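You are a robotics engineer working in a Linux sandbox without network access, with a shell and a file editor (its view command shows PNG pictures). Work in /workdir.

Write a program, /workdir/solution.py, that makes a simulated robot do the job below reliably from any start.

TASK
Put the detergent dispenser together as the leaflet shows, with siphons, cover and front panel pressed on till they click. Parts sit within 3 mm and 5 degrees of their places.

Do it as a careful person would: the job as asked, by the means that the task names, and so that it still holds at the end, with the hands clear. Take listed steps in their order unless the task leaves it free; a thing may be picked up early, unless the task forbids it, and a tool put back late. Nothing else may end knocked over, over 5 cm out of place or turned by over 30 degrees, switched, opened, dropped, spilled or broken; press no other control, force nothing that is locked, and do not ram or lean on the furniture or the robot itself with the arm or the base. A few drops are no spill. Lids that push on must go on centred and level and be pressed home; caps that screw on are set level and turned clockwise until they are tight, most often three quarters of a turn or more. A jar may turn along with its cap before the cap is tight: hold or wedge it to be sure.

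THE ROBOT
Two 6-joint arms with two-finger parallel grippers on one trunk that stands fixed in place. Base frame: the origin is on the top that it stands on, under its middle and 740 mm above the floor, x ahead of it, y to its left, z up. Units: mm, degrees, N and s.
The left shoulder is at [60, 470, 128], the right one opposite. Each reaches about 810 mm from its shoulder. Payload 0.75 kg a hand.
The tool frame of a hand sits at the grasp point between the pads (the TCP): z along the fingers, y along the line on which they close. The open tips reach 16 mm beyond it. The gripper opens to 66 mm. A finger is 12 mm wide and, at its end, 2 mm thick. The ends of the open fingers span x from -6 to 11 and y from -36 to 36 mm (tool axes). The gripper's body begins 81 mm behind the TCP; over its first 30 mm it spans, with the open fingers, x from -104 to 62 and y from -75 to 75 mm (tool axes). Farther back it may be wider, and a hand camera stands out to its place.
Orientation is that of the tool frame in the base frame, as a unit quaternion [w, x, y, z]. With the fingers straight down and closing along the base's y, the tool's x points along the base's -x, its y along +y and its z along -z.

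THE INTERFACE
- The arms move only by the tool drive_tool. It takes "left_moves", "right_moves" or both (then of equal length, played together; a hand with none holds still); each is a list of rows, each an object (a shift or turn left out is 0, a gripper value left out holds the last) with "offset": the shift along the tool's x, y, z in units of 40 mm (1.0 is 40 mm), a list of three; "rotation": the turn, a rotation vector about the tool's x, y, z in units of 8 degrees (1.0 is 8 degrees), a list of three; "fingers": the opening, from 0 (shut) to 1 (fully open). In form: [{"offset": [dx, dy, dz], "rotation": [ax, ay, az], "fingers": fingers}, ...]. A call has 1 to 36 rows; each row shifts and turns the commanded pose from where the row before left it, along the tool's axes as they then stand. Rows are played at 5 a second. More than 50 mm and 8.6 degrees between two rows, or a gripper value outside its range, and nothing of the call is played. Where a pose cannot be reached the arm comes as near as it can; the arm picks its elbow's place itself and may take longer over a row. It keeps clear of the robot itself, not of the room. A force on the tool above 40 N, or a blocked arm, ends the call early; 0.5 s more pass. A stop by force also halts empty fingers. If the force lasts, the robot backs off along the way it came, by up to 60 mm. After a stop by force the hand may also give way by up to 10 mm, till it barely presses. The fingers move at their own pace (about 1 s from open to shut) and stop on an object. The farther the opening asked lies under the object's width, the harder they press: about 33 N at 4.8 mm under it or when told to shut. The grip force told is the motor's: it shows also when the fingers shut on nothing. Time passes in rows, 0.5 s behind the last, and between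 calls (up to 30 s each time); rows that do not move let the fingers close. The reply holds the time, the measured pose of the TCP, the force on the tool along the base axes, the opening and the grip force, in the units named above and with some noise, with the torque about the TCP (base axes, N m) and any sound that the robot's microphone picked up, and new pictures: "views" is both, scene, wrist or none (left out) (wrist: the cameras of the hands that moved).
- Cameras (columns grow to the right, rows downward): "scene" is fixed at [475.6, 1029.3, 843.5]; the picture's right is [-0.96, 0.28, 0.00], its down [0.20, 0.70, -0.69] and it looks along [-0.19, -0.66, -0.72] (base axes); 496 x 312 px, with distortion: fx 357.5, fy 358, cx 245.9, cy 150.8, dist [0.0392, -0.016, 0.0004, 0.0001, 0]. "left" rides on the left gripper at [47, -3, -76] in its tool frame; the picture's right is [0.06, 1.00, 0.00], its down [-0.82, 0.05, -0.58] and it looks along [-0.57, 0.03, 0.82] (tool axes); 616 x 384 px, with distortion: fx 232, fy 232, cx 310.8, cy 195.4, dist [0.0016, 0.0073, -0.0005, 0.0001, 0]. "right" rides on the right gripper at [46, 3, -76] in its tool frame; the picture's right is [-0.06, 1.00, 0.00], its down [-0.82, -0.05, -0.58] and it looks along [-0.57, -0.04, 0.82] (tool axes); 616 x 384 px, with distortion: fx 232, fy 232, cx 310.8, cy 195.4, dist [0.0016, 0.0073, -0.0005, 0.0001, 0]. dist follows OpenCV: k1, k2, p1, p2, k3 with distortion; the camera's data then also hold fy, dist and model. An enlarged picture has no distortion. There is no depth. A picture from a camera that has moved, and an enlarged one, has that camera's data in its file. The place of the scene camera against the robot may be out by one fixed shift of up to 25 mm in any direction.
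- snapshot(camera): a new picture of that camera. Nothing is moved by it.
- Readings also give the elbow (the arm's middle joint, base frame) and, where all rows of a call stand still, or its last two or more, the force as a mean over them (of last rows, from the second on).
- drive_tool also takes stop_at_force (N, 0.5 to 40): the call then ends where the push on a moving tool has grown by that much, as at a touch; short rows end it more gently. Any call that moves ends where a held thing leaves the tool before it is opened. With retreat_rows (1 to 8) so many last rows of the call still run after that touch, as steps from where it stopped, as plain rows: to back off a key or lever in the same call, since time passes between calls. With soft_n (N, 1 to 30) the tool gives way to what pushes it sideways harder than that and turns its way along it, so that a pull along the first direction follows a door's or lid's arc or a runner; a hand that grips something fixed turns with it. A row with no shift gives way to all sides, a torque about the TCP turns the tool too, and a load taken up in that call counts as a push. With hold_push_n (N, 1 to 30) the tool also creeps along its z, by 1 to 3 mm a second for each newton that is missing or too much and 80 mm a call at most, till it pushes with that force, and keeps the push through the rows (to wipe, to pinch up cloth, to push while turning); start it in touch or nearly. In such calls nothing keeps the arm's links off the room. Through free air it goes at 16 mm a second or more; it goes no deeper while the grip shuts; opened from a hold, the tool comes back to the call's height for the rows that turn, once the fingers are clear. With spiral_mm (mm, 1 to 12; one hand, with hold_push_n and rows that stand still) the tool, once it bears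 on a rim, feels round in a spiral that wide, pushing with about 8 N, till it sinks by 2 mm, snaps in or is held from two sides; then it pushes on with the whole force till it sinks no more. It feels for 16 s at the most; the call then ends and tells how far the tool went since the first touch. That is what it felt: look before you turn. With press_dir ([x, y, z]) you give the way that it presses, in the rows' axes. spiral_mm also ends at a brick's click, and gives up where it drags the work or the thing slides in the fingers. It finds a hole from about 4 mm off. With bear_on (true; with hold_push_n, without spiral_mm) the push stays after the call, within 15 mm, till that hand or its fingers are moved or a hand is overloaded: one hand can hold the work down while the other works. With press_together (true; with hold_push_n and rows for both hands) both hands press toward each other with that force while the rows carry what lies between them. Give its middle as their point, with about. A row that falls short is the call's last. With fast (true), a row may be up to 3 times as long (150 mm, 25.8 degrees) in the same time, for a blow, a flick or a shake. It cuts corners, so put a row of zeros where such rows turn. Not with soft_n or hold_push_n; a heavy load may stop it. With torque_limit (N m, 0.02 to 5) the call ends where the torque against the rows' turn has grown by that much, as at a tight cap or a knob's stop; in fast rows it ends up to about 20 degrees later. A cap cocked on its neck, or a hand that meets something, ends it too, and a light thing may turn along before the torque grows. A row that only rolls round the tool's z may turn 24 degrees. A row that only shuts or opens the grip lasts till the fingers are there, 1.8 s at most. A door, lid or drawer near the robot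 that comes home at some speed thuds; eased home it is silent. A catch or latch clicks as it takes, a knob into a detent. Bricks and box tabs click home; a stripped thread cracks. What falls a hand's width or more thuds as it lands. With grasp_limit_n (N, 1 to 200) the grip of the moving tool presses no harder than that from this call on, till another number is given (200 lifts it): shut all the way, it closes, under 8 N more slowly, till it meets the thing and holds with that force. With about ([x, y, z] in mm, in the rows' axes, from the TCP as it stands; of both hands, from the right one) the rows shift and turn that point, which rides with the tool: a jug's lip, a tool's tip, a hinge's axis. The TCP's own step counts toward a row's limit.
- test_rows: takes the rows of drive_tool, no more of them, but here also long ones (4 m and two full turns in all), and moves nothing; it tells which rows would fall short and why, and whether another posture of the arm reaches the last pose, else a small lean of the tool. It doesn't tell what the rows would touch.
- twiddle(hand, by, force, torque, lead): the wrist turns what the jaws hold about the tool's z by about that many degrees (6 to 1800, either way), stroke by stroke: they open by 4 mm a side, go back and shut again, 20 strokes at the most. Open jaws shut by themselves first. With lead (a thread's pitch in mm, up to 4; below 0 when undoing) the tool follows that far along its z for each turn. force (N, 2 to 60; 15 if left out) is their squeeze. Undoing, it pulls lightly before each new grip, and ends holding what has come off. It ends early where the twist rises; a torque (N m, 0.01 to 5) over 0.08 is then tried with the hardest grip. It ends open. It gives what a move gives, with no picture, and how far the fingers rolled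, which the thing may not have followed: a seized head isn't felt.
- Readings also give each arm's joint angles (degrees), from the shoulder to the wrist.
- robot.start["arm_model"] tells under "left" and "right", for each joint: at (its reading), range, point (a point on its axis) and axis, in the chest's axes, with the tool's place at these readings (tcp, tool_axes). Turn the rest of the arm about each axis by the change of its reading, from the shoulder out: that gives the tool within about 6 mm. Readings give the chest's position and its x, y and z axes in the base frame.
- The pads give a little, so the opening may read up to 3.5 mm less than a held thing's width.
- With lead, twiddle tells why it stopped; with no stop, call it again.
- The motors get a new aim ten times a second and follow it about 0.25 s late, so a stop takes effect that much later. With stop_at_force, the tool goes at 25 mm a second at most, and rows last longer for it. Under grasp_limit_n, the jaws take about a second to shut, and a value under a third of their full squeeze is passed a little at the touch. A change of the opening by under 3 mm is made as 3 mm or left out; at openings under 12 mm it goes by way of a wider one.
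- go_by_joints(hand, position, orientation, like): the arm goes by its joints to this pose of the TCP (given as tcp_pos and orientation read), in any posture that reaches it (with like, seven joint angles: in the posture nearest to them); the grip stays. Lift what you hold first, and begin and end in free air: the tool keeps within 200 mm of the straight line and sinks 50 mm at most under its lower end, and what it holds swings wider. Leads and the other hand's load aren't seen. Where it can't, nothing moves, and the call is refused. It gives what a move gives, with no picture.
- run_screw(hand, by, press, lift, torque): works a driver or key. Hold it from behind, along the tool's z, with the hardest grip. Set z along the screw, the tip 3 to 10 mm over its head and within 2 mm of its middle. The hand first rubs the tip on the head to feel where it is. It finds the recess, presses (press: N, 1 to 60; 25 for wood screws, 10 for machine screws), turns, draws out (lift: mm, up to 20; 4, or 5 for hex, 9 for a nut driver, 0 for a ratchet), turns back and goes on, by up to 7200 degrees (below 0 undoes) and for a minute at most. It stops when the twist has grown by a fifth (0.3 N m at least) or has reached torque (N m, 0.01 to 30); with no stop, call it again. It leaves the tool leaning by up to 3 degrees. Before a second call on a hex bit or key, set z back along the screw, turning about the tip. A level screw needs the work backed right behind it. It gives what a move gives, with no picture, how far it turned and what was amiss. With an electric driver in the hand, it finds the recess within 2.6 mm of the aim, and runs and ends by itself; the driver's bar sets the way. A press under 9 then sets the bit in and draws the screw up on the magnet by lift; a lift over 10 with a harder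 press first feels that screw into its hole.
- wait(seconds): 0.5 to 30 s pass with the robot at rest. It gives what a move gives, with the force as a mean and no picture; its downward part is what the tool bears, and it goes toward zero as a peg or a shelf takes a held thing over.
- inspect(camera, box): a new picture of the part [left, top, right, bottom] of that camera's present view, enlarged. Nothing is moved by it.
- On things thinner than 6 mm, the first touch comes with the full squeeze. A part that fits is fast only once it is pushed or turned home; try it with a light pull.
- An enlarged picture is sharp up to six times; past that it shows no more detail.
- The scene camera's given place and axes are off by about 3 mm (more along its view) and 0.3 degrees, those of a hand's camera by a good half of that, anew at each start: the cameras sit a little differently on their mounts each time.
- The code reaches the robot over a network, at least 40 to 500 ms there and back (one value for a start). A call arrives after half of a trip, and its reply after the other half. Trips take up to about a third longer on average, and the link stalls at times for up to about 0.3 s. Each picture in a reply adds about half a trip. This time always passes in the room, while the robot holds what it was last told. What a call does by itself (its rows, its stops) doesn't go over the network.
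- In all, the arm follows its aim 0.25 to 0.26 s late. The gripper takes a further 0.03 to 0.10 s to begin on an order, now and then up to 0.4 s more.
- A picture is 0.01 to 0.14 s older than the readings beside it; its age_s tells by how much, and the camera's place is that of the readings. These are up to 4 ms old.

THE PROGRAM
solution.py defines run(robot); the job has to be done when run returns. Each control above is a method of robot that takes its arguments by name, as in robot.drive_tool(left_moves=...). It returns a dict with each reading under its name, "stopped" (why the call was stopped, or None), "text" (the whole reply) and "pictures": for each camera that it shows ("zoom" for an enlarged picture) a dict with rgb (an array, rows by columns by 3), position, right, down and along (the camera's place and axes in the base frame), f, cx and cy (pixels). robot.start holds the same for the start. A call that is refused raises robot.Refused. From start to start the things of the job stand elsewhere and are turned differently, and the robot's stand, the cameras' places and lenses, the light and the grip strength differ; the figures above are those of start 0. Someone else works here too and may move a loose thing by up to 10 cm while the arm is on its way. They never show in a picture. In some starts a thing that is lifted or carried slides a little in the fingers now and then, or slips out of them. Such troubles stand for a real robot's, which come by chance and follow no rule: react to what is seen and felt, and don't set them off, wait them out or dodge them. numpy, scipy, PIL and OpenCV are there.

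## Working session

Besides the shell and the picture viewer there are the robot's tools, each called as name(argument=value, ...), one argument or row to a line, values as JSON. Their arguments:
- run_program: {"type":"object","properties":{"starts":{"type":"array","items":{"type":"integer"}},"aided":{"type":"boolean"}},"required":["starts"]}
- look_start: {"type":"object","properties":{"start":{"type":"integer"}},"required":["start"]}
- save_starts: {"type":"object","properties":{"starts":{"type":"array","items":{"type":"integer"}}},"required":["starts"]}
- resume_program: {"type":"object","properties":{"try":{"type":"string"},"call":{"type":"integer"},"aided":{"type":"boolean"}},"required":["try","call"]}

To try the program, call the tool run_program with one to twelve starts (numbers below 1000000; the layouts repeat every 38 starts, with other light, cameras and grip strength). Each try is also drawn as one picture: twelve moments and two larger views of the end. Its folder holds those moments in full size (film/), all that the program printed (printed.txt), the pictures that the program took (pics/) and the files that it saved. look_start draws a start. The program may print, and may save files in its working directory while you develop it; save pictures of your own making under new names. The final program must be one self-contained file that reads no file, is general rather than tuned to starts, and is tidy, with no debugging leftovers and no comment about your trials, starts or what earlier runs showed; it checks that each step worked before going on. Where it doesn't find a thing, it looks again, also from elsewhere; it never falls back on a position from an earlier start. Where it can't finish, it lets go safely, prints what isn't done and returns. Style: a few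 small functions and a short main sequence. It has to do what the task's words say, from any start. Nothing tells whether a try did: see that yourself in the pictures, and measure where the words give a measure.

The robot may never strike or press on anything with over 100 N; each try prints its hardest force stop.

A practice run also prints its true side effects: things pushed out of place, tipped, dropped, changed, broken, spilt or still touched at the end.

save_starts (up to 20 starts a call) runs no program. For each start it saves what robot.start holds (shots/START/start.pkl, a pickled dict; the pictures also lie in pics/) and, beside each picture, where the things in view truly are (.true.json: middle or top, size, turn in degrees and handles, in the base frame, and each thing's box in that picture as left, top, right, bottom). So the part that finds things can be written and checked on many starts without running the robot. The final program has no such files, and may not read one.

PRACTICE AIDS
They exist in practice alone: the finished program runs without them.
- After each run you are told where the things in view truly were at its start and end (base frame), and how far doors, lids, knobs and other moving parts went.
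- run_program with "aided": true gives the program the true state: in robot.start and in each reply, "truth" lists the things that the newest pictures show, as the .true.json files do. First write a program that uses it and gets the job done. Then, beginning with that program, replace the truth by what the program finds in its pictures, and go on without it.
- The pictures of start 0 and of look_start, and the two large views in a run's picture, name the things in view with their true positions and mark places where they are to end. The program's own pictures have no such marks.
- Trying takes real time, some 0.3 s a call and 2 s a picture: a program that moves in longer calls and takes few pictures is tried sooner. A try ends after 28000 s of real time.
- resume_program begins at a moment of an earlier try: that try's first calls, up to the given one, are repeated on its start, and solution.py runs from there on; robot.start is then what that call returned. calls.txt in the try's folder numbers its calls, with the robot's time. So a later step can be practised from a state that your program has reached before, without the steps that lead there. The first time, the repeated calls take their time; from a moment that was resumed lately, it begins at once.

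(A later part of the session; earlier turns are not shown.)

View /workdir/dev/m.png

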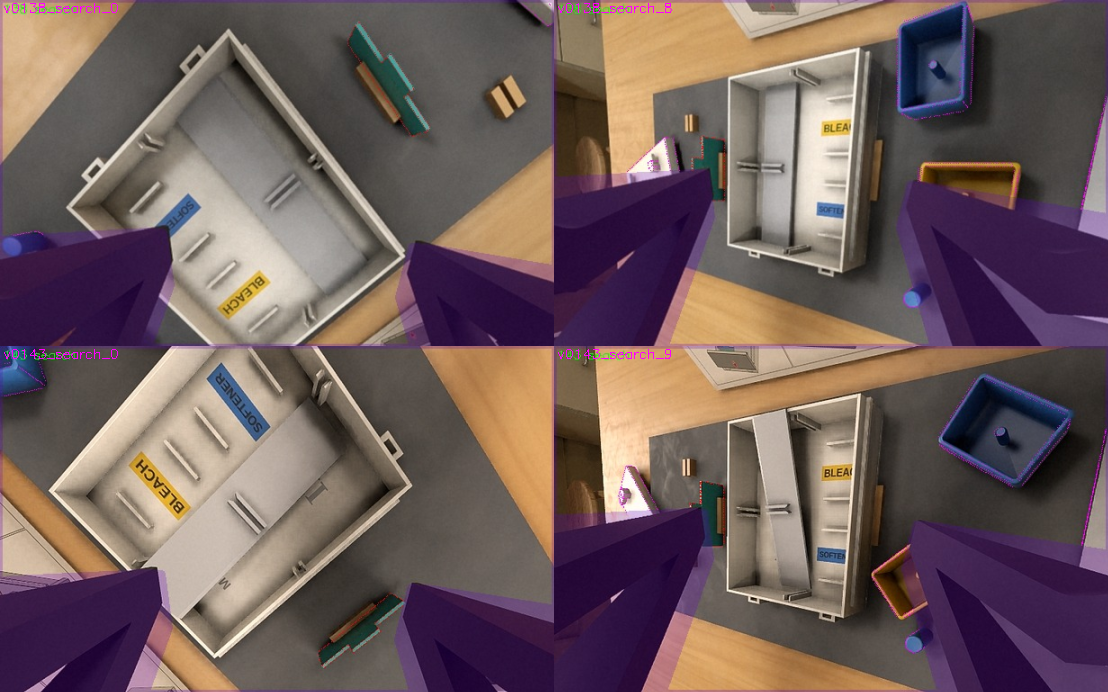

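```bash
cd /workdir; ls; wc -l src/*; cat dev/build.py; cat dev/todo.txt
```

```text
dev
pics
runs
shots
solution.py
src
src_020
src_021
src_023
src_026
src_027
src_028
src_029
start0
   59 src/a_geom.py
  175 src/b_arm.py
  236 src/c_track.py
  170 src/d_parts.py
  122 src/e_plan.py
  284 src/f_see.py
  237 src/g_do.py
   20 src/z_main.py
 1303 total
import sys,glob
s=''.join(open(f).read() for f in sorted(glob.glob('/workdir/src/[a-z]_*.py')))
if len(sys.argv)>1: s+=f"\n\nexec(open('/workdir/dev/hooks.py').read())\n"+(f"exec(open('/workdir/dev/{sys.argv[1]}.py').read())\n" if sys.argv[1]!='dev' else '')
open('/workdir/solution.py','w').write(s);compile(s,'s','exec');print(len(s.splitlines()),'lines')
dict(divider=1,cover=2,panel=3)
```

```bash
cd /workdir; cat src/a_geom.py src/b_arm.py src/c_track.py
```

```text
"""Puts the detergent dispenser together as the leaflet shows.

The left hand works and the right hand's camera watches from the side. The tray, the parts and the hands themselves
are located by fitting the things' shapes to the edges in the pictures. Each part is picked up (and turned or stood up
first where it has fallen), lined up over its place, lowered by feel, pressed till it clicks if it has a catch, and
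looked at again before the next one is fetched."""

import collections
import contextlib
import copy
import functools
import itertools

import cv2
import numpy as np
from scipy.spatial import ConvexHull
from scipy.spatial.transform import Rotation

inv, norm = np.linalg.inv, np.linalg.norm


# ---------------------------------------------------------------- geometry (mm, degrees)

def turn(axis, degrees):
    """A rigid turn about 'x', 'y', 'z' or a vector."""
    axis = np.eye(3)["xyz".index(axis)] if isinstance(axis, str) else unit(axis)
    return pose((0, 0, 0), cv2.Rodrigues(axis * np.radians(degrees))[0])


def pose(position, axes=np.eye(3)):
    T = np.eye(4)
    T[:3, :3], T[:3, 3] = axes, position
    return T


def shift(x, y, z):
    return pose((x, y, z))


def unit(v):
    return np.asarray(v, float) / norm(v, axis=-1, keepdims=True)


def apply(T, points):
    return np.asarray(points, float) @ T[:3, :3].T + T[:3, 3]


def nudged(T, step):
    """T shifted by step[:3] and turned about its own origin by the rotation vector step[3:]."""
    return pose(T[:3, 3] + step[:3], Rotation.from_rotvec(step[3:], degrees=True).as_matrix() @ T[:3, :3])


def between(A, B):
    """The step that nudges A onto B."""
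    return np.r_[B[:3, 3] - A[:3, 3], Rotation.from_matrix(B[:3, :3] @ A[:3, :3].T).as_rotvec(degrees=True)]


def heading(v):
    return np.degrees(np.arctan2(v[1], v[0]))


# ---------------------------------------------------------------- the arms

UPPER_ARM, FOREARM, WRIST, BEND = 305.9, 300.0, 199.8, 11.31
SHOULDERS = {"left": np.array([60.0, 470, 128]), "right": np.array([60.0, -470, 128])}
LOWEST, HIGHEST = np.array([-172, -101, 16, -150, 8, -173]), np.array([172, 67, 174, 150, 124, 173])
PLAY = np.array([0.3, 0.45, 0.35, 0.1, 0.12, 0.28])  # half of each joint's friction band
FINEST = np.array([0.05, 0.06, 0.07, 0.1, 0.1, 0.14])  # joint errors that are not worth a move
UNSURE = np.diag([12, 12, 2, 0.2, 0.2, 2, 0.5, 1, 1, 3, 3, 4]) ** 2  # of an arm's base and joint readings
DOWN = np.diag([-1.0, 1, -1, 1])
FULLY_OPEN = 66.0
STRONGEST = 33.0  # the push (N) at which pressing ends


class Trouble(Exception):
    """A step cannot be done as planned."""


def forward(q):
    """The tool's pose about the shoulder at these joint angles."""
    waist = turn("z", q[0])
    upper, fore = waist @ turn("y", q[1] + BEND), waist @ turn("y", q[1] + q[2])
    tool = fore @ turn("z", q[3]) @ turn("y", q[4]) @ turn("z", q[5])
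    return pose(UPPER_ARM * upper[:3, 2] + FOREARM * fore[:3, 2] + WRIST * tool[:3, 2], tool[:3, :3])


def inverse(T):
    """Joint angles for one or many tool poses about the shoulder; nan where it is too far."""
    x, y, z = np.moveaxis(T[..., :3, 3] - WRIST * T[..., :3, 2], -1, 0)
    far, waist, lean = np.sqrt(x * x + y * y + z * z), np.arctan2(y, x), np.arctan2(np.hypot(x, y), z)
    with np.errstate(invalid="ignore"):
        upper = lean - np.arccos((UPPER_ARM ** 2 + far ** 2 - FOREARM ** 2) / (2 * UPPER_ARM * far))
        fore = lean + np.arccos((FOREARM ** 2 + far ** 2 - UPPER_ARM ** 2) / (2 * FOREARM * far))
    c, s, cf, sf = (f(a)[..., None] for a in (waist, fore) for f in (np.cos, np.sin))
    ahead, side, up = c * T[..., 0, :3] + s * T[..., 1, :3], c * T[..., 1, :3] - s * T[..., 0, :3], T[..., 2, :3]
    across, along = cf * ahead - sf * up, sf * ahead + cf * up
    wrist = (np.arctan2(side[..., 2], across[..., 2]), np.arccos(np.clip(along[..., 2], -1, 1)),
             np.arctan2(along[..., 1], -along[..., 0]))
    return np.degrees(np.stack([waist, upper, fore - upper, *wrist], -1)) + [0, -BEND, BEND, 0, 0, 0]


def camera_pose(picture):
    u, _, v = np.linalg.svd(np.c_[picture["right"], picture["down"], picture["along"]])
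    return pose(picture["position"], u @ v)


class Arm:
    """One arm. It learns from pictures where its shoulder stands (base) and how far its joints misread (zero)."""

    def __init__(self, robot, hand):
        self.robot, self.hand, self.lens = robot, hand, robot.start["pictures"][hand]
        self.base, self.zero, self.doubt = pose(SHOULDERS[hand]), np.zeros(6), UNSURE
        self.clicks, self.holding = 0, False
        self.note(robot.start)
        self.aim, self.mount = self.q, inv(self.tool) @ camera_pose(self.lens)

    @property
    def tool(self):
        return self.base @ forward(self.q + self.zero)

    def joints(self, tools):
        return inverse(inv(self.base) @ tools) - self.zero

    def freedom(self, tools):
        """Degrees between these poses and the nearest joint limit; negative where they are out of reach."""
        q = self.joints(tools)
        return np.nan_to_num(np.minimum(q - LOWEST, HIGHEST - q).min(-1), nan=-99)

    def note(self, reply):
        w, x, y, z = reply[self.hand + "_orientation"]
        self.q = inverse(pose(reply[self.hand + "_tcp_pos"] - SHOULDERS[self.hand], Rotation.from_quat([x, y, z, w]).as_matrix()))
        self.width = reply[self.hand + "_gripper_width"]
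        self.force = self.base[:3, :3] @ reply.get(self.hand + "_mean force", reply[self.hand + "_ft_force"])
        self.clicks += "snap" in reply["text"] or "click" in reply["text"]

    def send(self, rows):
        """Plays rows; false if they were stopped."""
        for k in range(0, len(rows), 36):
            try:
                reply = self.robot.drive_tool(**{self.hand + "_moves": rows[k:k + 36]})
            except self.robot.Refused as refusal:
                raise Trouble(str(refusal))
            self.note(reply)
            if reply["stopped"]:
                self.aim = self.q
            if self.holding and ("left the tool" in (reply["stopped"] or "") or self.width < 0.4):
                self.holding = False
                raise Trouble("the part slipped out of the fingers")
            if reply["stopped"]:
                return False
        return True

    def grip(self, opening):
        if abs(opening - self.width) > 1:
            self.send([{"fingers": float(np.clip(opening / FULLY_OPEN, 0, 1))}] + [{}] * 2)

    def follow(self, path, gain=0.5):
        """Goes through these joint angles; false if it was stopped. It learns that share of its miss.

        A joint that has to turn is aimed past its mark by its friction, the others are left slack."""
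        start, here, aims = self.q, self.q, [self.aim]
        for q in path:
            if not np.all((q > LOWEST - 3) & (q < HIGHEST + 1.5)):
                raise Trouble("a pose is out of reach")
            turning = np.abs(q - here) > FINEST
            aim, here = np.where(turning, q + PLAY * np.sign(q - here), here), np.where(turning, q, here)
            aims += list(np.linspace(aims[-1], aim, int(np.abs(aim - aims[-1]) @ [1, 1, 1, 0.8, 0.8, 0.6] / 3.6) + 2)[1:])
        steps = [between(np.eye(4), inv(forward(a)) @ forward(b)) for a, b in zip(aims, aims[1:])]
        done = self.send([{"offset": list(s[:3] / 40), "rotation": list(s[3:] / 8)} for s in steps] + [{}] * 2)
        if done:
            miss = self.q - here
            self.aim = aims[-1] + gain * turning * miss.clip(-0.6, 0.6) + (gain > 0) * 0.8 * (miss - miss.clip(-0.9, 0.9))
        self.doubt[6:, 6:] += np.eye(6) * 0.42 ** 2 * min(1, norm(self.q - start) / 40)
        return done

    def settle(self, target, within):
        """Corrects the pose in free air until it is as near to the target as asked."""
        for tries in range(9):
            miss = norm(between(self.tool, target) * (1, 1, 0.4, 1.2, 1.2, 1.6))
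            if miss < within or tries == 8 or not self.follow([self.joints(target)], 0.3):
                break
        if miss > within + 2.5:
            raise Trouble("the hand does not get to where it is sent")

    def glide(self, target, way, force=12.0, pace=4.0):
        """Goes in short steps along the line that leads this way to the target, until a click or until
        something resists with that force. Returns the distance that is left."""
        clicks, lag, bent = self.clicks, 0.0, np.zeros(6)
        left = asked = (target - self.tool)[:3, 3] @ way
        while (asked > 0 or lag > 1.5) and lag < 30 and self.clicks == clicks:
            asked -= min(pace, asked) if lag < 1.5 else 1.5
            if not self.follow([self.joints(shift(*way * -asked) @ target) - bent], 0):
                break
            left = (target - self.tool)[:3, 3] @ way
            lag, push = left - asked, -self.force @ way
            if push > max(force, STRONGEST) or (push > force and lag > 1.8) or left < 1:
                break
            if push < 7:
                self.aim = self.aim + 0.25 * np.clip(self.q - self.joints(shift(*way * -asked) @ target), -0.5, 0.5)
            else:
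                bent += 0.4 * np.clip(self.q - self.joints(shift(*way * -left) @ target), -0.5, 0.5)
        if lag > 1.5:
            self.follow([self.q])
        return (target - self.tool)[:3, 3] @ way

    def camera(self, change=np.zeros(12)):
        return nudged(self.base, change[:6]) @ forward(self.q + self.zero + change[6:]) @ self.mount

    def sway(self):
        """How the camera moves with each of the twelve learnt numbers."""
        return np.array([between(self.camera(), self.camera(e)) for e in 0.01 * np.eye(12)]).T * 100

    def learn(self, camera, covariance):
        """Takes in that the camera was found at this pose."""
        for _ in range(3):
            H = self.sway()
            expected = H @ self.doubt @ H.T
            gain = self.doubt @ H.T @ inv(expected)
            change = gain @ between(self.camera(), camera)
            self.base, self.zero = nudged(self.base, change[:6]), self.zero + change[6:]
        self.doubt = self.doubt - gain @ (expected - covariance) @ gain.T + np.diag([0.3, 0.3, 0.2, 0, 0, 0] + [0.12] * 6) ** 2

    def picture(self, points=None, margin=10):
        """A picture of the whole view, or enlarged round these points."""
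        size = np.array(self.lens["rgb"].shape[1::-1], float)
        low, high = np.zeros(2), size
        if points is not None:
            p = apply(inv(self.camera()), points)
            px = self.lens["f"] * p[:, :2] / np.maximum(p[:, 2:], 10) + [self.lens["cx"], self.lens["cy"]]
            low, high = np.clip(px.min(0) - margin, 0, size), np.clip(px.max(0) + margin, 0, size)
        span = size * np.clip(((high - low) / size).max(), 0.17, 1)
        corner = np.clip((low + high - span) / 2, 0, size - span)
        box = [int(v) for v in np.r_[corner, corner + span]]
        return self.robot.inspect(camera=self.hand, box=box)["pictures"]["zoom"]


# ---------------------------------------------------------------- fitting shapes to the edges in pictures

def circle(radius, z):
    return [(radius * np.cos(a), radius * np.sin(a), z) for a in np.linspace(0, 2 * np.pi, 13)]


class Shape:
    """A solid made of boxes (x0, x1, y0, y1, z0, z1), with points along the edges that a camera can see.

    marks are further lines as point lists; tube is (radius, z0, z1) of a round body; rounding gives the radius
    of the edges; pale says that its upward faces look brighter than what lies beside them, and tint which way
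    its colour differs from that behind it; clutter is the share of further edges that it shows, and
    ornaments are the corners of patches that may show any."""

    def __init__(self, boxes, marks=(), hidden=(), tube=None, rounding=lambda p, t: 0, pale=False, trim=0.0,
                 clutter=0.0, ornaments=()):
        self.boxes = np.array(list(boxes) + list(hidden), float).reshape(-1, 3, 2)
        self.tube, self.pale, self.tint, self.clutter, self.ornaments = tube, pale, np.zeros(3), clutter, ornaments
        rows = [self.creases(box, trim) for box in self.boxes[:len(boxes)]] + [self.line(m) for m in marks]
        rows = np.vstack(rows + [np.zeros((0, 12))])
        self.points, self.tangents, self.faces = rows[:, :3], rows[:, 3:6], rows[:, 6:].reshape(-1, 2, 3)
        self.radii = np.array([rounding(p, t) for p, t in zip(self.points, self.tangents)], float)
        self.corners = np.array([c for box in self.boxes for c in itertools.product(*box)])
        ends = self.corners if tube is None else np.vstack([circle(tube[0], z) for z in tube[1:]])
        self.hull = ends[ConvexHull(ends).vertices]

    @functools.cache
    def cloud(self, spacing):
        """Points all over the faces of the boxes."""
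        faces = []
        for box, axis in itertools.product(self.boxes, range(3)):
            ticks = [box[k] if k == axis else np.linspace(*box[k], int(np.ptp(box[k]) / spacing) + 2) for k in range(3)]
            faces.append(np.stack(np.meshgrid(*ticks), -1).reshape(-1, 3))
        return np.unique(np.vstack(faces), axis=0)

    def contains(self, points, margin=0.0):
        p = points[:, None]
        return ((p > self.boxes[..., 0] - margin) & (p < self.boxes[..., 1] + margin)).all(2).any(1)

    def creases(self, box, trim):
        rows = []
        for a, i, j in itertools.product(range(3), (0, 1), (0, 1)):
            b, c = (a + 1) % 3, (a + 2) % 3
            u, v = np.eye(3)[b] * (2 * i - 1), np.eye(3)[c] * (2 * j - 1)
            length = box[a, 1] - box[a, 0] - 2 * trim
            n = int(max(0, np.ceil(length / 1.5)))
            p = np.zeros((n, 3))
            p[:, a], p[:, b], p[:, c] = box[a, 0] + trim + (np.arange(n) + 0.5) * length / max(n, 1), box[b, i], box[c, j]
            free = ~np.any([self.contains(p + 0.1 * d) for d in (u + v, u - v, v - u)], axis=0)
            rows.append(np.c_[p, np.tile(np.r_[np.eye(3)[a], u, v], (n, 1))][free])
        return np.vstack(rows)

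    @staticmethod
    def line(points):
        rows = []
        for a, b in zip(np.array(points[:-1], float), np.array(points[1:], float)):
            n = int(np.ceil(norm(b - a) / 1.5))
            rows += [np.r_[a + (b - a) * (k + 0.5) / n, unit(b - a), np.zeros(6)] for k in range(n)]
        return np.array(rows)

    def hides(self, eye, points):
        """Which of the points lie behind this solid as seen from eye (both in its own frame)."""
        ray = (points - eye).astype(np.float32)
        scale = 1 / np.where(np.abs(ray) < 1e-6, np.float32(1e-6), ray)
        near, far = np.float32(0), (1 - 0.05 / norm(ray, axis=1))[:, None]
        for k in range(3):
            a, b = (scale[:, k, None] * np.float32(self.boxes[:, k, s] + d - eye[k]) for s, d in ((0, 0.02), (1, -0.02)))
            near, far = np.maximum(near, np.minimum(a, b)), np.minimum(far, np.maximum(a, b))
        return (near < far).any(1)

    def outline(self, eye):
        """Points, tangents and face normals of the edges that face eye."""
        if self.tube is None:
            keep = ~self.hides(eye, self.points)
            p, t, faces = self.points[keep], self.tangents[keep], self.faces[keep]
            corner, rim = faces.sum(1), unit(np.cross(t, eye - p))
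            rim *= np.sign((rim * corner).sum(1, keepdims=True))
            both_seen = (np.einsum("nkc,nc->nk", faces, eye - p) > 0).all(1, keepdims=True)
            return p + self.radii[keep, None] * (np.where(both_seen, corner * 0.707, rim) - corner), t, faces
        r, z0, z1 = self.tube
        graze = np.arccos(min(1, r / max(r, np.hypot(eye[0], eye[1]))))
        toward = np.arctan2(eye[1], eye[0])
        rows = [self.line([(r * np.cos(a), r * np.sin(a), z) for z in (z0 + 1, z1 - 2)]) for a in (toward - graze, toward + graze)]
        ring = np.linspace(-np.pi, np.pi, 48, endpoint=False)
        for z, radius, face_seen in ((z0, r, eye[2] < z0), (z1 - 0.45, r - 0.45, eye[2] > z1)):
            a = toward + ring[(np.abs(ring) > graze) == face_seen]
            rows.append(np.c_[radius * np.cos(a), radius * np.sin(a), z + 0 * a, -np.sin(a), np.cos(a), np.zeros((len(a), 7))])
        rows = np.vstack(rows)
        return rows[:, :3], rows[:, 3:6], rows[:, 6:].reshape(-1, 2, 3)


class View:
    """One picture without distortion and its camera's pose (z along the view); blind lists bodies that block it."""

    def __init__(self, picture, camera, blind=()):
        self.rgb = rgb = picture["rgb"]
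        self.f, self.centre, self.camera = picture["f"], np.array([picture["cx"], picture["cy"]]), camera
        r, g, b = cv2.split(cv2.GaussianBlur(rgb.astype(np.float32), (0, 0), 0.6))
        grey = (r + g + b) / 3
        self.planes = cv2.merge([20 * np.sqrt(grey + 8), 70 * (r - b) / (grey + 25), 70 * (g - (r + b) / 2) / (grey + 25)])
        self.free = np.zeros(rgb.shape[:2], np.uint8)
        self.free[3:-3, 3:-3] = 1
        for hull in blind:
            outline = cv2.convexHull(np.round(self.project(hull)).astype(np.int32))
            cv2.fillConvexPoly(self.free, outline, 0)
            cv2.polylines(self.free, [outline], True, 0, 5)

    def project(self, points):
        p = apply(inv(self.camera), points)
        return self.centre + self.f * p[..., :2] / np.maximum(p[..., 2:], 1)

    def at_height(self, px, z):
        """Where the rays through these pixels meet a level plane."""
        px = np.atleast_2d(px)
        rays = np.c_[(px - self.centre) / self.f, np.ones(len(px))] @ self.camera[:3, :3].T
        return self.camera[:3, 3] + rays * (z - self.camera[2, 3]) / np.minimum(rays[:, 2:], -0.05)

    def shows(self, px):
        h, w = self.free.shape
        return self.free[np.clip(px[..., 1], 0, h - 1).astype(int), np.clip(px[..., 0], 0, w - 1).astype(int)] > 0

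    def frames(self, points):
        px = self.project(points)
        return np.all((px > 0) & (px < self.free.shape[::-1]))

    def read(self, image, px):
        px = px.astype(np.float32)
        return cv2.remap(image, px[..., 0], px[..., 1], cv2.INTER_LINEAR, borderMode=cv2.BORDER_REPLICATE)

    def visible_edges(self, shape, T, others, limit):
        """World points and tangents of a shape's edges in this view, a side of each, and how the picture changes toward it."""
        eye = self.camera[:3, 3]
        p, t, faces = shape.outline(apply(inv(T), eye))
        p, t, faces = apply(T, p), t @ T[:3, :3].T, faces @ T[:3, :3].T
        px = self.project(p)
        length = norm(self.project(p + 1.5 * t) - px, axis=1)
        keep = self.shows(px) & ((p - eye) @ self.camera[:3, 2] > 20) & (length > 0.3 * self.f / norm(p - eye, axis=1))
        keep &= (np.arange(len(p)) * 0.618034) % 1 < min(1, limit / max(1, keep.sum())) * np.minimum(1, length / 2)
        for other, place in others:
            keep[keep] = ~other.hides(apply(inv(place), eye), apply(inv(place), p[keep]))
        p, t, faces = p[keep], t[keep], faces[keep]
        seen = np.einsum("nkc,nc->nk", faces, eye - p) > 0
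        lit = shape.pale & (faces[..., 2] > 0.85) & seen
        tinted = ((seen.sum(1) == 1) | bool(shape.tube))[:, None] & shape.tint.any()
        side = -(np.where(tinted, seen, lit)[..., None] * faces[:, ::-1]).sum(1)
        side += apply(T, shape.corners.mean(0)) - p if shape.tube else 0
        return p, t, side, np.where(tinted, shape.tint, (1, 0, 0))

    def measure(self, p, t, side, change, reach):
        """The strongest steps in the picture across each edge point: normals, offsets (pixels) and strengths."""
        px = self.project(p)
        along = unit(self.project(p + 0.1 * t) - px)
        normal = along[:, ::-1] * [1, -1]
        line = px[:, None] + np.arange(-reach - 2, reach + 3)[:, None] * normal[:, None]
        taps = [self.read(self.planes, line + k * along[:, None]) for k in (-2, 0, 2)]
        slope = np.gradient(sum(taps) / 3, axis=1)
        power = norm(slope, axis=2)
        a, b, c = power[:, :-2], power[:, 1:-1], power[:, 2:]
        offset = np.arange(-reach - 1, reach + 2) + 0.5 * (a - c) / np.minimum(a - 2 * b + c, -1e-6)
        skew = norm(taps[2] - taps[0], axis=2)[:, 1:-1] / 4
        strength = (b >= a) * (b > c) * b ** 2 / (b ** 2 + 9 * skew ** 2 + 12) * (0.75 + 0.25 * b / (b + 12))
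        change = change * np.sign(((self.project(p + 0.1 * side) - px) * normal).sum(1, keepdims=True))
        wrong = np.einsum("nkc,nc->nk", slope[:, 1:-1], change) < -0.3 * b
        strength *= np.where(wrong, np.where(change[:, :1] == 0, 0.15, 0.3), 1) * self.shows(line[:, 1:-1])
        best = np.argsort(-strength, axis=1)[:, :3 if reach < 6 else 7]
        return normal, np.take_along_axis(offset, best, 1), np.take_along_axis(strength, best, 1)

    def sensitivity(self, p, normal, pivot):
        """Pixels that each point moves along its normal per mm and per degree about the pivot."""
        c = apply(inv(self.camera), p)
        g = np.c_[normal, -(normal * c[:, :2]).sum(1) / c[:, 2]] * self.f / c[:, 2:] @ self.camera[:3, :3].T
        return np.c_[g, np.radians(np.cross(p - pivot, g))]


def best_steps(J, offset, strength, spread, bias, starts, count):
    """Steps that bring many edge points onto steps in the pictures, from several random beginnings, the best first.

    The few points that alone tell some way of moving count for more than the many along a long edge."""
    prior = inv(spread @ spread.T)
    lever = np.sqrt(np.einsum("ni,ij,nj->n", J, inv(J.T @ J + prior), J))
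    vote = np.minimum(lever / lever.mean(), 8)
    step = np.random.default_rng(0).normal(size=(starts, 6)) @ spread.T * np.linspace(0, 1.2, starts)[:, None] ** 0.5
    wide = np.sqrt(((J @ spread) ** 2).sum(1))[:, None, None] * (0.3 if starts > 1 else 0)
    JJ = (J[:, :, None] * J[:, None]).reshape(-1, 36)
    for share in (1, 1, 0.7, 0.5, 0.35, 0.25, 0.15, 0.1, 0, 0, 0):
        sigma = np.maximum(1.0, wide * share)
        miss = offset[:, None] - (J @ step.T)[..., None]
        like = strength[:, None] * np.exp(-0.5 * (miss / sigma) ** 2)
        total = like.sum(2) + 0.15
        weight, pull = (x.sum(2) / total * vote[:, None] / (2 + sigma[..., 0] ** 2) for x in (like, like * miss))
        H = (weight.T @ JJ).reshape(-1, 6, 6) + prior
        match = vote @ like.max(2) / vote.sum()
        score = match - 1.5 * ((step + bias) @ prior * (step + bias)).sum(1) / len(J)
        step = step + np.linalg.solve(H, (pull.T @ J - (step + bias) @ prior)[..., None])[..., 0]
    chosen = []
    for k in np.argsort(-score):
        if len(chosen) < count and all(np.abs(J @ (step[k] - step[j])).max() > 2.5 for j in chosen):
            chosen.append(k)
    return [(step[k], score[k], match[k], inv(H[k])) for k in chosen]


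class Fit:
    """Moves a group of shapes, as one body, onto the edges in the views.

    spread is how far the body may be off (6 numbers or a 6 x 6 factor). The result is its pose, the share of
    its visible edges that were found (match), how many points were seen, and the remaining doubt."""

    def __init__(self, views, group, guess, spread, others=(), starts=200):
        spread = np.diag(spread) if np.ndim(spread) == 1 else spread
        found = [(0.0, 0.0, 0, guess, spread @ spread.T)]
        for search, limit, share in ((1, 350, 0.045), (0.3, 350, 0.012), (0, 700, 0.006), (0, 700, 0)):
            better, keep = [], 1 + int(min(starts, 200) * share)
            for *_, T, _ in found:
                J, offset, strength = self.collect(views, group, T, others, spread * search, limit)
                if len(J) >= 12:
                    steps = best_steps(J, offset, strength, spread, between(guess, T), int(1 + starts * search ** 2), keep if search == 1 else 1)
                    better += [(score, match, len(J), nudged(T, step), covariance) for step, score, match, covariance in steps]
            found = sorted(better, key=lambda f: -f[0])[:keep] or found
        _, self.match, self.seen, self.pose, self.covariance = found[0]
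        self.doubt = np.sqrt(np.diag(self.covariance))

    @staticmethod
    def collect(views, group, body, others, spread, limit):
        placed = [(shape, body @ T) for shape, T in group]
        rows = [(np.zeros((0, 6)), np.zeros((0, 7)), np.zeros((0, 7)))]
        for view, (k, (shape, T)) in itertools.product(views, enumerate(placed)):
            p, t, *looks = view.visible_edges(shape, T, placed[:k] + placed[k + 1:] + list(others), limit)
            if len(p):
                sway = max(norm(view.sensitivity(p, np.tile(n, (len(p), 1)), body[:3, 3]) @ spread, axis=1).mean()
                           for n in np.eye(2))
                normal, *found = view.measure(p, t, *looks, int(min(3 + 2.5 * sway, 120)))
                rows.append((view.sensitivity(p, normal, body[:3, 3]),
                             *(np.pad(x, ((0, 0), (0, 7 - x.shape[1]))) for x in found)))
        return (np.vstack(x) for x in zip(*rows))
```

```bash
cd /workdir; cat src/d_parts.py src/e_plan.py
```

```text
# ---------------------------------------------------------------- the things of the job
# The work frame has its origin on the table under the tray's middle; x points to the inserts, y to the back wall.

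DECK, FLOOR, RIM = 11.4, 15.4, 63.3  # heights of the board's top and of the tray's floor and rim
X, Y, Z = np.eye(3)
TINTS = {"pale": (0, 0, 0), "teal": (0, -1, 2.5), "yellow": (0, 1, 3), "blue": (0, -2, 0)}  # in a view's planes


def mirrored(boxes, axis):
    """The boxes together with their mirror images."""
    boxes = np.array(boxes, float).reshape(-1, 3, 2)
    images = boxes.copy()
    images[:, axis] = -boxes[:, axis, ::-1]
    return list(np.vstack([boxes, images]).reshape(-1, 6))


def moved(boxes, x, y):
    return [np.add(box, (x, x, y, y, 0, 0)) for box in boxes]


def rectangle(x0, x1, y0, y1, z):
    return [(x0, y0, z), (x1, y0, z), (x1, y1, z), (x0, y1, z), (x0, y0, z)]


TRAY = Shape(
    mirrored([(82.4, 85.2, -100, 100, DECK, RIM), (84, 89.5, -89.3, 100, 49, 51.5)], 0)
    + mirrored([(-85.2, 85.2, 97.3, 100, DECK, RIM)], 1) + [(-85.2, 85.2, -100, 100, DECK, FLOOR)]
    + moved(mirrored(mirrored([(2, 5, 91.3, 99, 14, 56)], 0), 1), 8, 0) + mirrored([(-84, -76.5, 2, 5, 14, 56)], 1)
    + mirrored([(28.2, 64, 15.3, 18.2, 14, 25.3), (28.2, 64, 71.8, 74.7, 14, 25.3)], 1)
    + mirrored(moved(mirrored([(5.5, 10, -112.5, -99, 23.5, 45.3)], 0) + [(-10, 10, -112.5, -109.9, 23.5, 45.3)], 55, 0), 0),
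    marks=[rectangle(18.1, 73.9, y - 7.9, y + 7.9, FLOOR + 0.2) for y in (-45, 45)], pale=True)
BOARD = Shape(
    [(-350, 350, -174.5, 124.5, 0, 11)] + mirrored([(85.3, 94, -30, 30, 5, 18)], 0) + mirrored([(-30, 30, 100.2, 109, 5, 18)], 1)
    + moved(mirrored([(2, 9, -25, 25, 5, 23)], 0), -155.5, -5)
    + moved(mirrored(mirrored([(2, 9, 58.2, 82.2, 5, 23)], 0), 1), -225.5, -5))
FIXED = [(TRAY, np.eye(4)), (BOARD, np.eye(4))]
DIVIDER = Shape([(-96.7, 96.7, -1.55, 1.55, 0, 48)] + mirrored([(2, 5.1, -7.5, 7.5, 3, 40)], 0), pale=True)
BAFFLE = Shape([(-43.7, 43.7, -1.5, 1.5, 0, 38), (-13.9, 13.9, -1.5, 1.5, 30, 54)], pale=True, clutter=np.inf)
INSERT = Shape(
    mirrored([(32.2, 34.9, -25.9, 25.9, 0, 40)], 0) + mirrored([(-34.9, 34.9, 23.2, 25.9, 0, 40)], 1) + [(-34.9, 34.9, -25.9, 25.9, 0, 2.5)],
    marks=[circle(2.8, 30)], pale=True, trim=4, clutter=0.33,
    rounding=lambda p, t: 0 if norm(p[:2]) < 10 else 4 if p[2] < 1 or t[2] else 1.1)
SIPHON = Shape([], hidden=[(-7, 7, -7, 7, 0, 35)], tube=(8, 0, 35), clutter=np.inf)
COVER = Shape(
    mirrored([(23.9, 39.2, -100.1, 100.1, 5, 7.4)], 0) + mirrored([(-39.2, 39.2, 66, 100.1, 5, 7.4)], 1)
    + [(-39.2, 39.2, -44.2, 44.2, 5, 7.4), (-19.8, 19.8, -5.8, 5.8, 6, 25)], hidden=[(-20, 20, -40, 40, 0, 6)], pale=True)
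PANEL = Shape(
    [(-95.1, 95.1, -15.6, 0, 0, 72)] + mirrored([(47.1, 63, -1, 12.8, 34.1, 44), (50, 60.1, 4.6, 10.7, 19, 35), (50, 60.1, 9, 10.7, 15, 20)], 0),
    marks=[[(-42, -15.55, z), (42, -15.55, z)] for z in (10.1, 21.7, 31.5)],  # the handle, a hair under the face: hidden from flat views
    pale=True, rounding=lambda p, t: 1.2 * (p[1] < 0.1),
    ornaments=np.array([list(itertools.product(x, [-15.8], z)) for x, z in (((-90, 0), (42, 66)), ((-54, 54), (3, 36)))]))

FINGER = np.array([(16, 6, 0, 2), (-31, 21, 3, 24), (-50, 30, 5, 26), (-72, 21, 5, 26)], float)  # z, half width, inside, outside
Grip = collections.namedtuple("Grip", "tool entry width opening cost")  # entry is where the open fingers are taken
HAND = Shape([(-28, 28, -75, 75, -100, -73), (28, 64, -12, 8, -89, -68), (-106, -58, -29, 29, -142, -96), (-38, 30, -35, 35, -230, -86)])


def pinches(point, closing, approach, width, room, tilts=(0,), gap=7.0, cost=0.0):
    """Grips, tilted about the closing line, whose foremost corners go room beyond a point."""
    grips = []
    for tilt, side in itertools.product(tilts, (1, -1)):
        z, y = turn(closing, tilt)[:3, :3] @ approach, side * closing
        x = np.cross(y, z)
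        tip = point + approach * room - 6 * np.sign(round(x @ approach, 3)) * x
        tool = pose(tip - 16 * z, np.c_[x, y, z])
        grips.append(Grip(tool, tool, width, min(FULLY_OPEN, width + 2 * gap), cost))
    return grips


def scoops(z, inward):
    """Grips on a long edge of the panel where it lies on its hooks: the fingers come in aslant, one of them under the edge."""
    grips = []
    for (slant, under), (x, tilt) in itertools.product(((41, 8.5), (37, 5.5)), ((0, 0), (25, 0), (-25, 0), (0, 22), (0, -22))):
        edge = np.array([x, 0, z])
        tip = edge + Y * under + inward * (under - 2) / np.tan(np.radians(slant))
        aslant = shift(*tip) @ turn(np.cross(inward, Y), slant) @ shift(*-edge - 11.2 * Y - 22 * inward)
        grips += [grip._replace(entry=aslant @ grip.tool)
                  for grip in pinches(edge - 7.8 * Y, Y, inward, 15.6, 22, [tilt], gap=11.2, cost=16 - under)]
    return grips


class Part:
    """A loose part. Its own frame is upright as it goes in.

    It is lined up at the first of its levels (heights above its goal), turned by one of its skews to gain room, and
    set straight at the second. turns are the yaws that look the same; rests are the ways in which it may be put down,
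    lies the further ways in which it may be found; it may be let go drop mm above its goal; push is where it is
    pressed till it clicks; seat is the part that it sits on; snug says that its place leaves it next to no play."""

    def __init__(self, name, shape, colour, goal, levels, grips, skews=(0,), turns=(0, 180), rests=(), lies=(),
                 drop=0, push=None, holder=None, seat=None, snug=True):
        self.name, self.shape, self.colour, self.goal, self.levels, self.skews = name, copy.copy(shape), colour, goal, levels, skews
        self.shape.tint = np.array(TINTS[colour])
        self.turns, self.rests, self.drop, self.push, self.seat = [turn("z", a) for a in turns], rests, drop, push, seat
        grips = [(S @ tool, S @ entry, *more) for S in self.turns for tool, entry, *more in grips]
        self.grips, self.entries, self.widths, self.openings, self.costs = map(np.array, zip(*grips))
        self.scoops = np.any(self.entries != self.grips, axis=(1, 2))
        self.lies, self.middle = [*rests, *lies], shape.boxes.min(0)[:, 0] / 2 + shape.boxes.max(0)[:, 1] / 2
        self.twin = shift(*self.middle * (1, 0, 1)) @ turn("y", 180) @ shift(*self.middle * (-1, 0, -1))  # the other way up
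        self.pose, self.last_seen, self.sure, self.moved, self.clicked, self.done = None, holder, False, False, False, False
        self.snug, self.failures = snug, np.zeros(len(self.grips))

    def resting(self, T):
        """T raised or lowered so that the part stands on the board."""
        return shift(0, 0, DECK - apply(T, self.shape.hull)[:, 2].min()) @ T

    def oddness(self, T):
        """How unlikely the part is to lie so: aslant along its length, leaning, or upside down."""
        up = np.abs(T[2, :3])
        leaning = np.arccos(min(1, max(up[2], norm(up[:2]) if self.shape.tube else up[:2].max())))
        return 0.25 * up[0] * norm(T[:2, 0]) * (not self.shape.tube) + min(0.1, leaning / 2) + 0.1 * (T[2, 2] < -0.8)

    def look_alikes(self, T):
        """The poses of a pale part that are easily taken for this one: lying the other way up, or standing back to front."""
        if abs(T[2, 2]) < 0.8:
            return [T @ self.twin] * (self.colour == "pale")
        return [T @ shift(0, self.shape.boxes[0, 1].sum(), 0) @ turn("z", 180)] * (len(self.turns) == 1)

    def alike(self, A, B):
        near = norm(apply(A, self.middle) - apply(B, self.middle)) < 8
        return near and any(norm(between(A @ S, B)[3:]) < 20 for S in self.turns)

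    def home(self, T):
        """The goal, turned the way round that is nearest to this pose."""
        return min((self.goal @ S for S in self.turns), key=lambda goal: norm(between(goal, T)[3:]))

    def miss(self, T):
        """The step from the goal to this pose, about the part's middle."""
        middle = shift(*self.middle)
        return between(self.home(T) @ middle, T @ middle) * (1, 1, 1, 1, 1, self.shape.tube is None)

    def in_line(self, T):
        """Whether the part, lying so, is straight at or over its goal."""
        miss = self.miss(T)
        return norm(miss[:2]) < 2.6 and norm(miss[3:]) < 4.5 and abs(miss[5]) * np.ptp(self.shape.corners) < 400


def leaflet():
    """The parts in the order in which they go in."""
    flips = (0, 20, -20, 37, -37, 45, -45, 53, -53)
    upright, lying = np.eye(4), turn("x", 90)
    parts = [
        Part("long divider", DIVIDER, "pale", shift(8, 0, FLOOR) @ turn("z", 90), (55, 45),
             pinches((23, 0, 30), Y, -Z, 3, 10) + pinches((0, 4.5, 29), X, -Y, 10, 2.3, flips, cost=2), skews=(11, -11),
             rests=[lying], lies=[turn("x", 60), turn("x", 35), upright], drop=20, holder=shift(-225.5, -5, DECK) @ turn("z", 90)),
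        Part("liquid baffle", BAFFLE, "teal", shift(-38, 0, FLOOR), (55, 45),
             pinches((0, 0, 38), Y, -Z, 3, 10) + pinches((0, 0, 47), X, -Y, 28, 1, flips, cost=2), skews=(-18, 18),
             rests=[lying], lies=[turn("x", 60), turn("x", 35), upright], holder=shift(-155.5, -5, DECK) @ turn("z", 90))]
    places = (("bleach", "yellow", 45), ("softener", "blue", -45))
    box_grips = (pinches((0, 0, 33), Y, -Z, 52, 9) + pinches((0, 24.6, 33), Y, -Z, 2.5, 9, gap=6, cost=2)
                 + [g for way in (X, Z) for g in pinches((0, 0, 20), Y, way, 52, 6, flips, cost=3)]
                 + pinches((0, 0, 20), Y, -Z, 52, 6, flips[3:], cost=3) + pinches((0, 20, 20), Z, -Y, 40, 12, flips, cost=3)
                 + pinches((28, 0, 20), Z, -X, 40, 12, flips, cost=3))
    parts += [Part(name + " insert", INSERT, colour, shift(46, y, FLOOR), (55, 42), box_grips, snug=False,
                   rests=[upright, turn("y", 90)], lies=[lying, turn("x", 180)]) for name, colour, y in places]
    parts += [Part(name + " siphon", SIPHON, colour, shift(46, y, FLOOR + 4), (34,),
                   pinches((0, 0, 29), Y, -Z, 16, 7, gap=6) + pinches((0, 0, 25), X, -Y, 16, 6, flips, gap=6, cost=1)
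                   + pinches((0, 0, 17.5), Z, -Y, 35, 4, (0, 15), gap=5, cost=4),
                   turns=range(0, 360, 30), rests=[upright, lying], push=(0, 0, 35), seat=insert)
              for (name, colour, y), insert in zip(places, parts[2:])]
    return parts + [
        Part("cover", COVER, "pale", shift(46, 0, RIM - 5), (14,),
             pinches((0, 0, 18), Y, -Z, 12, 7), rests=[upright], push=(0, 0, 25)),
        Part("front panel", PANEL, "pale", shift(0, -115.4, DECK), (44,),
             pinches((0, -7.8, 58), Y, -Z, 15.6, 10, gap=5)
             + [g for x in (55, -55) for g in pinches((x, 6.4, 41), X, -Y, 16, 5.4, flips, cost=2)]
             + scoops(72, -Z) + scoops(0, Z),
             turns=(0,), rests=[upright, lying, turn("x", 180)], lies=[turn("x", -90), turn("x", -115)], push=(0, -7.8, 72))]


# ---------------------------------------------------------------- planning

CELL, ORIGIN, CELLS = 1.5, np.array([-640.0, -620.0]), (760, 900)
HOVER = 50.0  # how far back from a grip the hand stops to look


@functools.cache
def finger_points(opening):
    """Points round both fingers, denser toward the tips."""
    points = []
    for z in (16, 12, 8, 3, -3, -10, -18, -26, -34, -42, -50):
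        half, inside, outside = (np.interp(-z, -FINGER[:, 0], FINGER[:, k]) for k in (1, 2, 3))
        for x, y in itertools.product(np.linspace(-half, half, int(half / 2.6) + 2), (inside, outside)):
            points += [(x, y + opening / 2, z), (x, -y - opening / 2, z)]
    return np.array(points)


class Terrain:
    """A map of the heights of everything that stands about."""

    def __init__(self, things, arm):
        x, y = np.meshgrid(*(ORIGIN[k] + CELL * np.arange(CELLS[1 - k]) for k in (0, 1)))
        heights = np.clip((y - 135) * 1.4, 0, 290) * (np.abs(x) < 290)  # the leaflet leans away behind the board
        trunk = apply(arm.base, -SHOULDERS["left"])
        for (a, b, _), radius, top in ((trunk, 45, 900), (trunk, 95, 40), (arm.base[:3, 3], 75, 260), (arm.base[:3, 3], 160, 40)):
            heights = np.maximum(heights, top * (np.hypot(x - a, y - b) < radius))
        for shape, T in things:
            points = apply(T, shape.cloud(1.4))
            np.maximum.at(heights, self.cells(points), points[:, 2])
        self.near, self.wide = (cv2.dilate(heights, cv2.getStructuringElement(cv2.MORPH_ELLIPSE, (n, n))) for n in (3, 15))

    @staticmethod
    def cells(points):
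        return tuple(np.clip(np.rint((points[..., k] - ORIGIN[k]) / CELL), 0, CELLS[1 - k] - 1).astype(int) for k in (1, 0))

    def gap(self, poses, points, wide=True):
        """For each pose, the least height of these points over the map."""
        gaps = [np.zeros(0)]
        for k in range(0, len(poses), 500):
            p = points @ poses[k:k + 500, :3, :3].transpose(0, 2, 1) + poses[k:k + 500, None, :3, 3]
            gaps.append((p[..., 2] - (self.wide if wide else self.near)[self.cells(p)]).min(1))
        return np.concatenate(gaps)

    def grip_costs(self, arm, part, tools):
        """How awkward each grip is in rows of tool poses, a row for each place of the part; inf where it can't be done."""
        back = tools @ shift(0, 0, -HOVER)
        freedom = np.min([arm.freedom(T) for T in (tools, back, shift(0, 0, 75) @ tools)], axis=0)
        costs = np.where((freedom > 2) & (tools[..., 2, 2] < -0.45), 8 / np.maximum(freedom, 2), np.inf)
        costs += 2 * (1 + tools[..., 2, 2]) + 3 * np.abs(tools[..., 2, 1]) + norm(tools[..., :2, 3] - arm.base[:2, 3], axis=-1) / 400
        body = np.min([self.gap(T[np.isfinite(costs)], HAND.cloud(16)) for T in (tools, back)], axis=0)
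        costs[np.isfinite(costs)] += np.where(body > 4, 8 / np.maximum(body, 4), np.inf)
        for opening in np.unique(part.openings):
            chosen = np.isfinite(costs) & (part.openings == opening)
            points = np.vstack([finger_points(opening), finger_points(opening - 8)[:40]])
            tips = np.min([self.gap(tools[chosen] @ shift(0, 0, -d), points, wide=False) for d in (0, 12, 28)], axis=0)
            costs[chosen] += np.where(tips > 0.3, 0.5 * (self.gap(tools[chosen], points) < 0.3), np.inf)
        return costs + part.costs / 2 + part.failures

    def spots(self, part, rests):
        """Free places on the board where the part can be put down in one of these ways."""
        rng = np.random.default_rng(0)
        turns = np.array([part.resting(turn("z", a) @ rest @ shift(*-part.middle)) for rest in rests for a in range(0, 360, 15)])
        places = turns[rng.integers(len(turns), size=8000)]
        places[:, :2, 3] += rng.uniform((-330, -150), (330, 100), (8000, 2))
        core = (0.7 * part.shape.corners + 0.3 * part.middle) @ places[:, :3, :3].transpose(0, 2, 1) + places[:, None, :3, 3]
        places = places[(np.abs(core[..., :2] - (0, -25)) < (342, 142)).all((1, 2))]
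        return places[self.gap(places, part.shape.cloud(10)) > -0.2][:120000 // len(part.grips)]

    def plan(self, arm, part):
        """The next move: which grip to take, where to put the part, and whether that is its goal.

        A part that can't go straight in is first turned or stood up at free spots, or else shifted there as it lies."""
        raises = np.repeat([0, part.drop], len(part.turns))
        places = np.array([shift(0, 0, h) @ part.goal @ S for h, S in zip(raises, part.turns * 2)])
        costs = self.grip_costs(arm, part, places[:, None] @ part.grips) + (raises[:, None] > 0) + np.where(part.scoops, np.inf, 0)
        now = self.grip_costs(arm, part, part.pose @ part.entries[None])[0]
        now[(part.entries - part.grips)[:, :3, 2] @ part.pose[2, :3] > 0] = np.inf  # a scoop only serves to come in more steeply
        for good_enough, rests in ((12, part.rests), (99, [pose((0, 0, 0), part.pose[:3, :3])])):
            if (now + costs).min() > good_enough:
                spots = self.spots(part, rests)
                detour = sum(norm(spots[:, :2, 3] - T[:2, 3], axis=1) for T in (part.pose, part.goal))[:, None] / 1000
                there, to_go = self.grip_costs(arm, part, spots[:, None] @ part.grips) + detour, costs.min(0)
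                for _ in range(3):
                    via = there + (there + to_go).min(1, keepdims=True, initial=np.inf) + 3
                    to_go = np.minimum(to_go, via.min(0, initial=np.inf))
                places, costs = np.vstack([places, spots]), np.vstack([costs, via])
        place, grip = np.unravel_index(np.argmin(now + costs), costs.shape)
        if not np.isfinite(now[grip] + costs[place, grip]):
            raise Trouble(f"the {part.name} lies where it can't be gripped")
        return grip, places[place], place < len(raises)

    def route(self, arm, target, load, floor):
        """Joint angles that lead to the target: straight up, across above the floor and straight down, as low as is clear.

        Where the trunk is in the way, the arm draws in for the crossing. None if there is no such way."""
        points = np.vstack([HAND.cloud(16), finger_points(round(arm.width))[::3], load])
        ends, best = np.array([arm.tool, target]), (-np.inf, None)
        for drawn_in, lifts in itertools.product((0, 2), sorted(itertools.product((0, 25, 50, 80, 120, 170), repeat=2), key=sum)):
            up, down = (np.array([shift(0, 0, h) @ T for h in np.linspace(0, lift, lift // 15 + 1)]) for T, lift in zip(ends, lifts))
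            if best[0] < (10 if drawn_in else 22) and arm.freedom(np.vstack([up[1:], down])).min() >= 0:
                up, down = arm.joints(up), arm.joints(down[::-1])
                across = [up[-1], *[np.r_[q[0], -18, 120, 0, 78, q[5]] for q in (up[-1], down[0])[:drawn_in]], down[0]]
                tools = np.array([arm.base @ forward(q + arm.zero) for a, b in zip(across, across[1:])
                                  for q in np.linspace(a, b, int(np.abs(a - b).max() / 2.5) + 2)])
                gaps = self.gap(tools, points)
                off_the_trunk = min(np.argmax(gaps > -300), 99 if drawn_in else 2)
                gap = min(gaps[off_the_trunk:].min(), max(10, (points @ tools[:, 2, :3].T + tools[:, 2, 3]).min() - floor))
                if gap > best[0]:
                    best = gap, [*up[1:], *across[1:], *down[1:]]
        return best[1] if best[0] > 3 else None

    def viewpoints(self, arm, point, distance):
        """Tool poses from which the camera sees the point past the fingers, the most convenient first."""
        aims = [turn("z", 90) @ DOWN @ turn("y", off) @ shift(*-arm.mount[:3, 3]) for off in (7, 15, 24)]
        leans = [(0, 0)] + [(lean, way) for lean in (12, 24, 36, 48) for way in range(0, 360, 45)]
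        tools = np.array([shift(*point) @ turn("z", way) @ turn("x", lean) @ turn("z", spin - way) @ shift(0, 0, distance) @ aim
                          for lean, way in leans for spin in range(0, 360, 45) for aim in aims])
        tools = tools[(arm.freedom(tools) > 6) & (self.gap(tools, np.vstack([HAND.cloud(16), finger_points(FULLY_OPEN)])) > 35)]
        steepness = unit((tools @ arm.mount)[:, :3, 3] - point)[:, 2]
        return tools[np.argsort(np.degrees(np.arccos(steepness.clip(0, 1))) + 0.1 * np.abs(arm.joints(tools) - arm.q).sum(1))]
```

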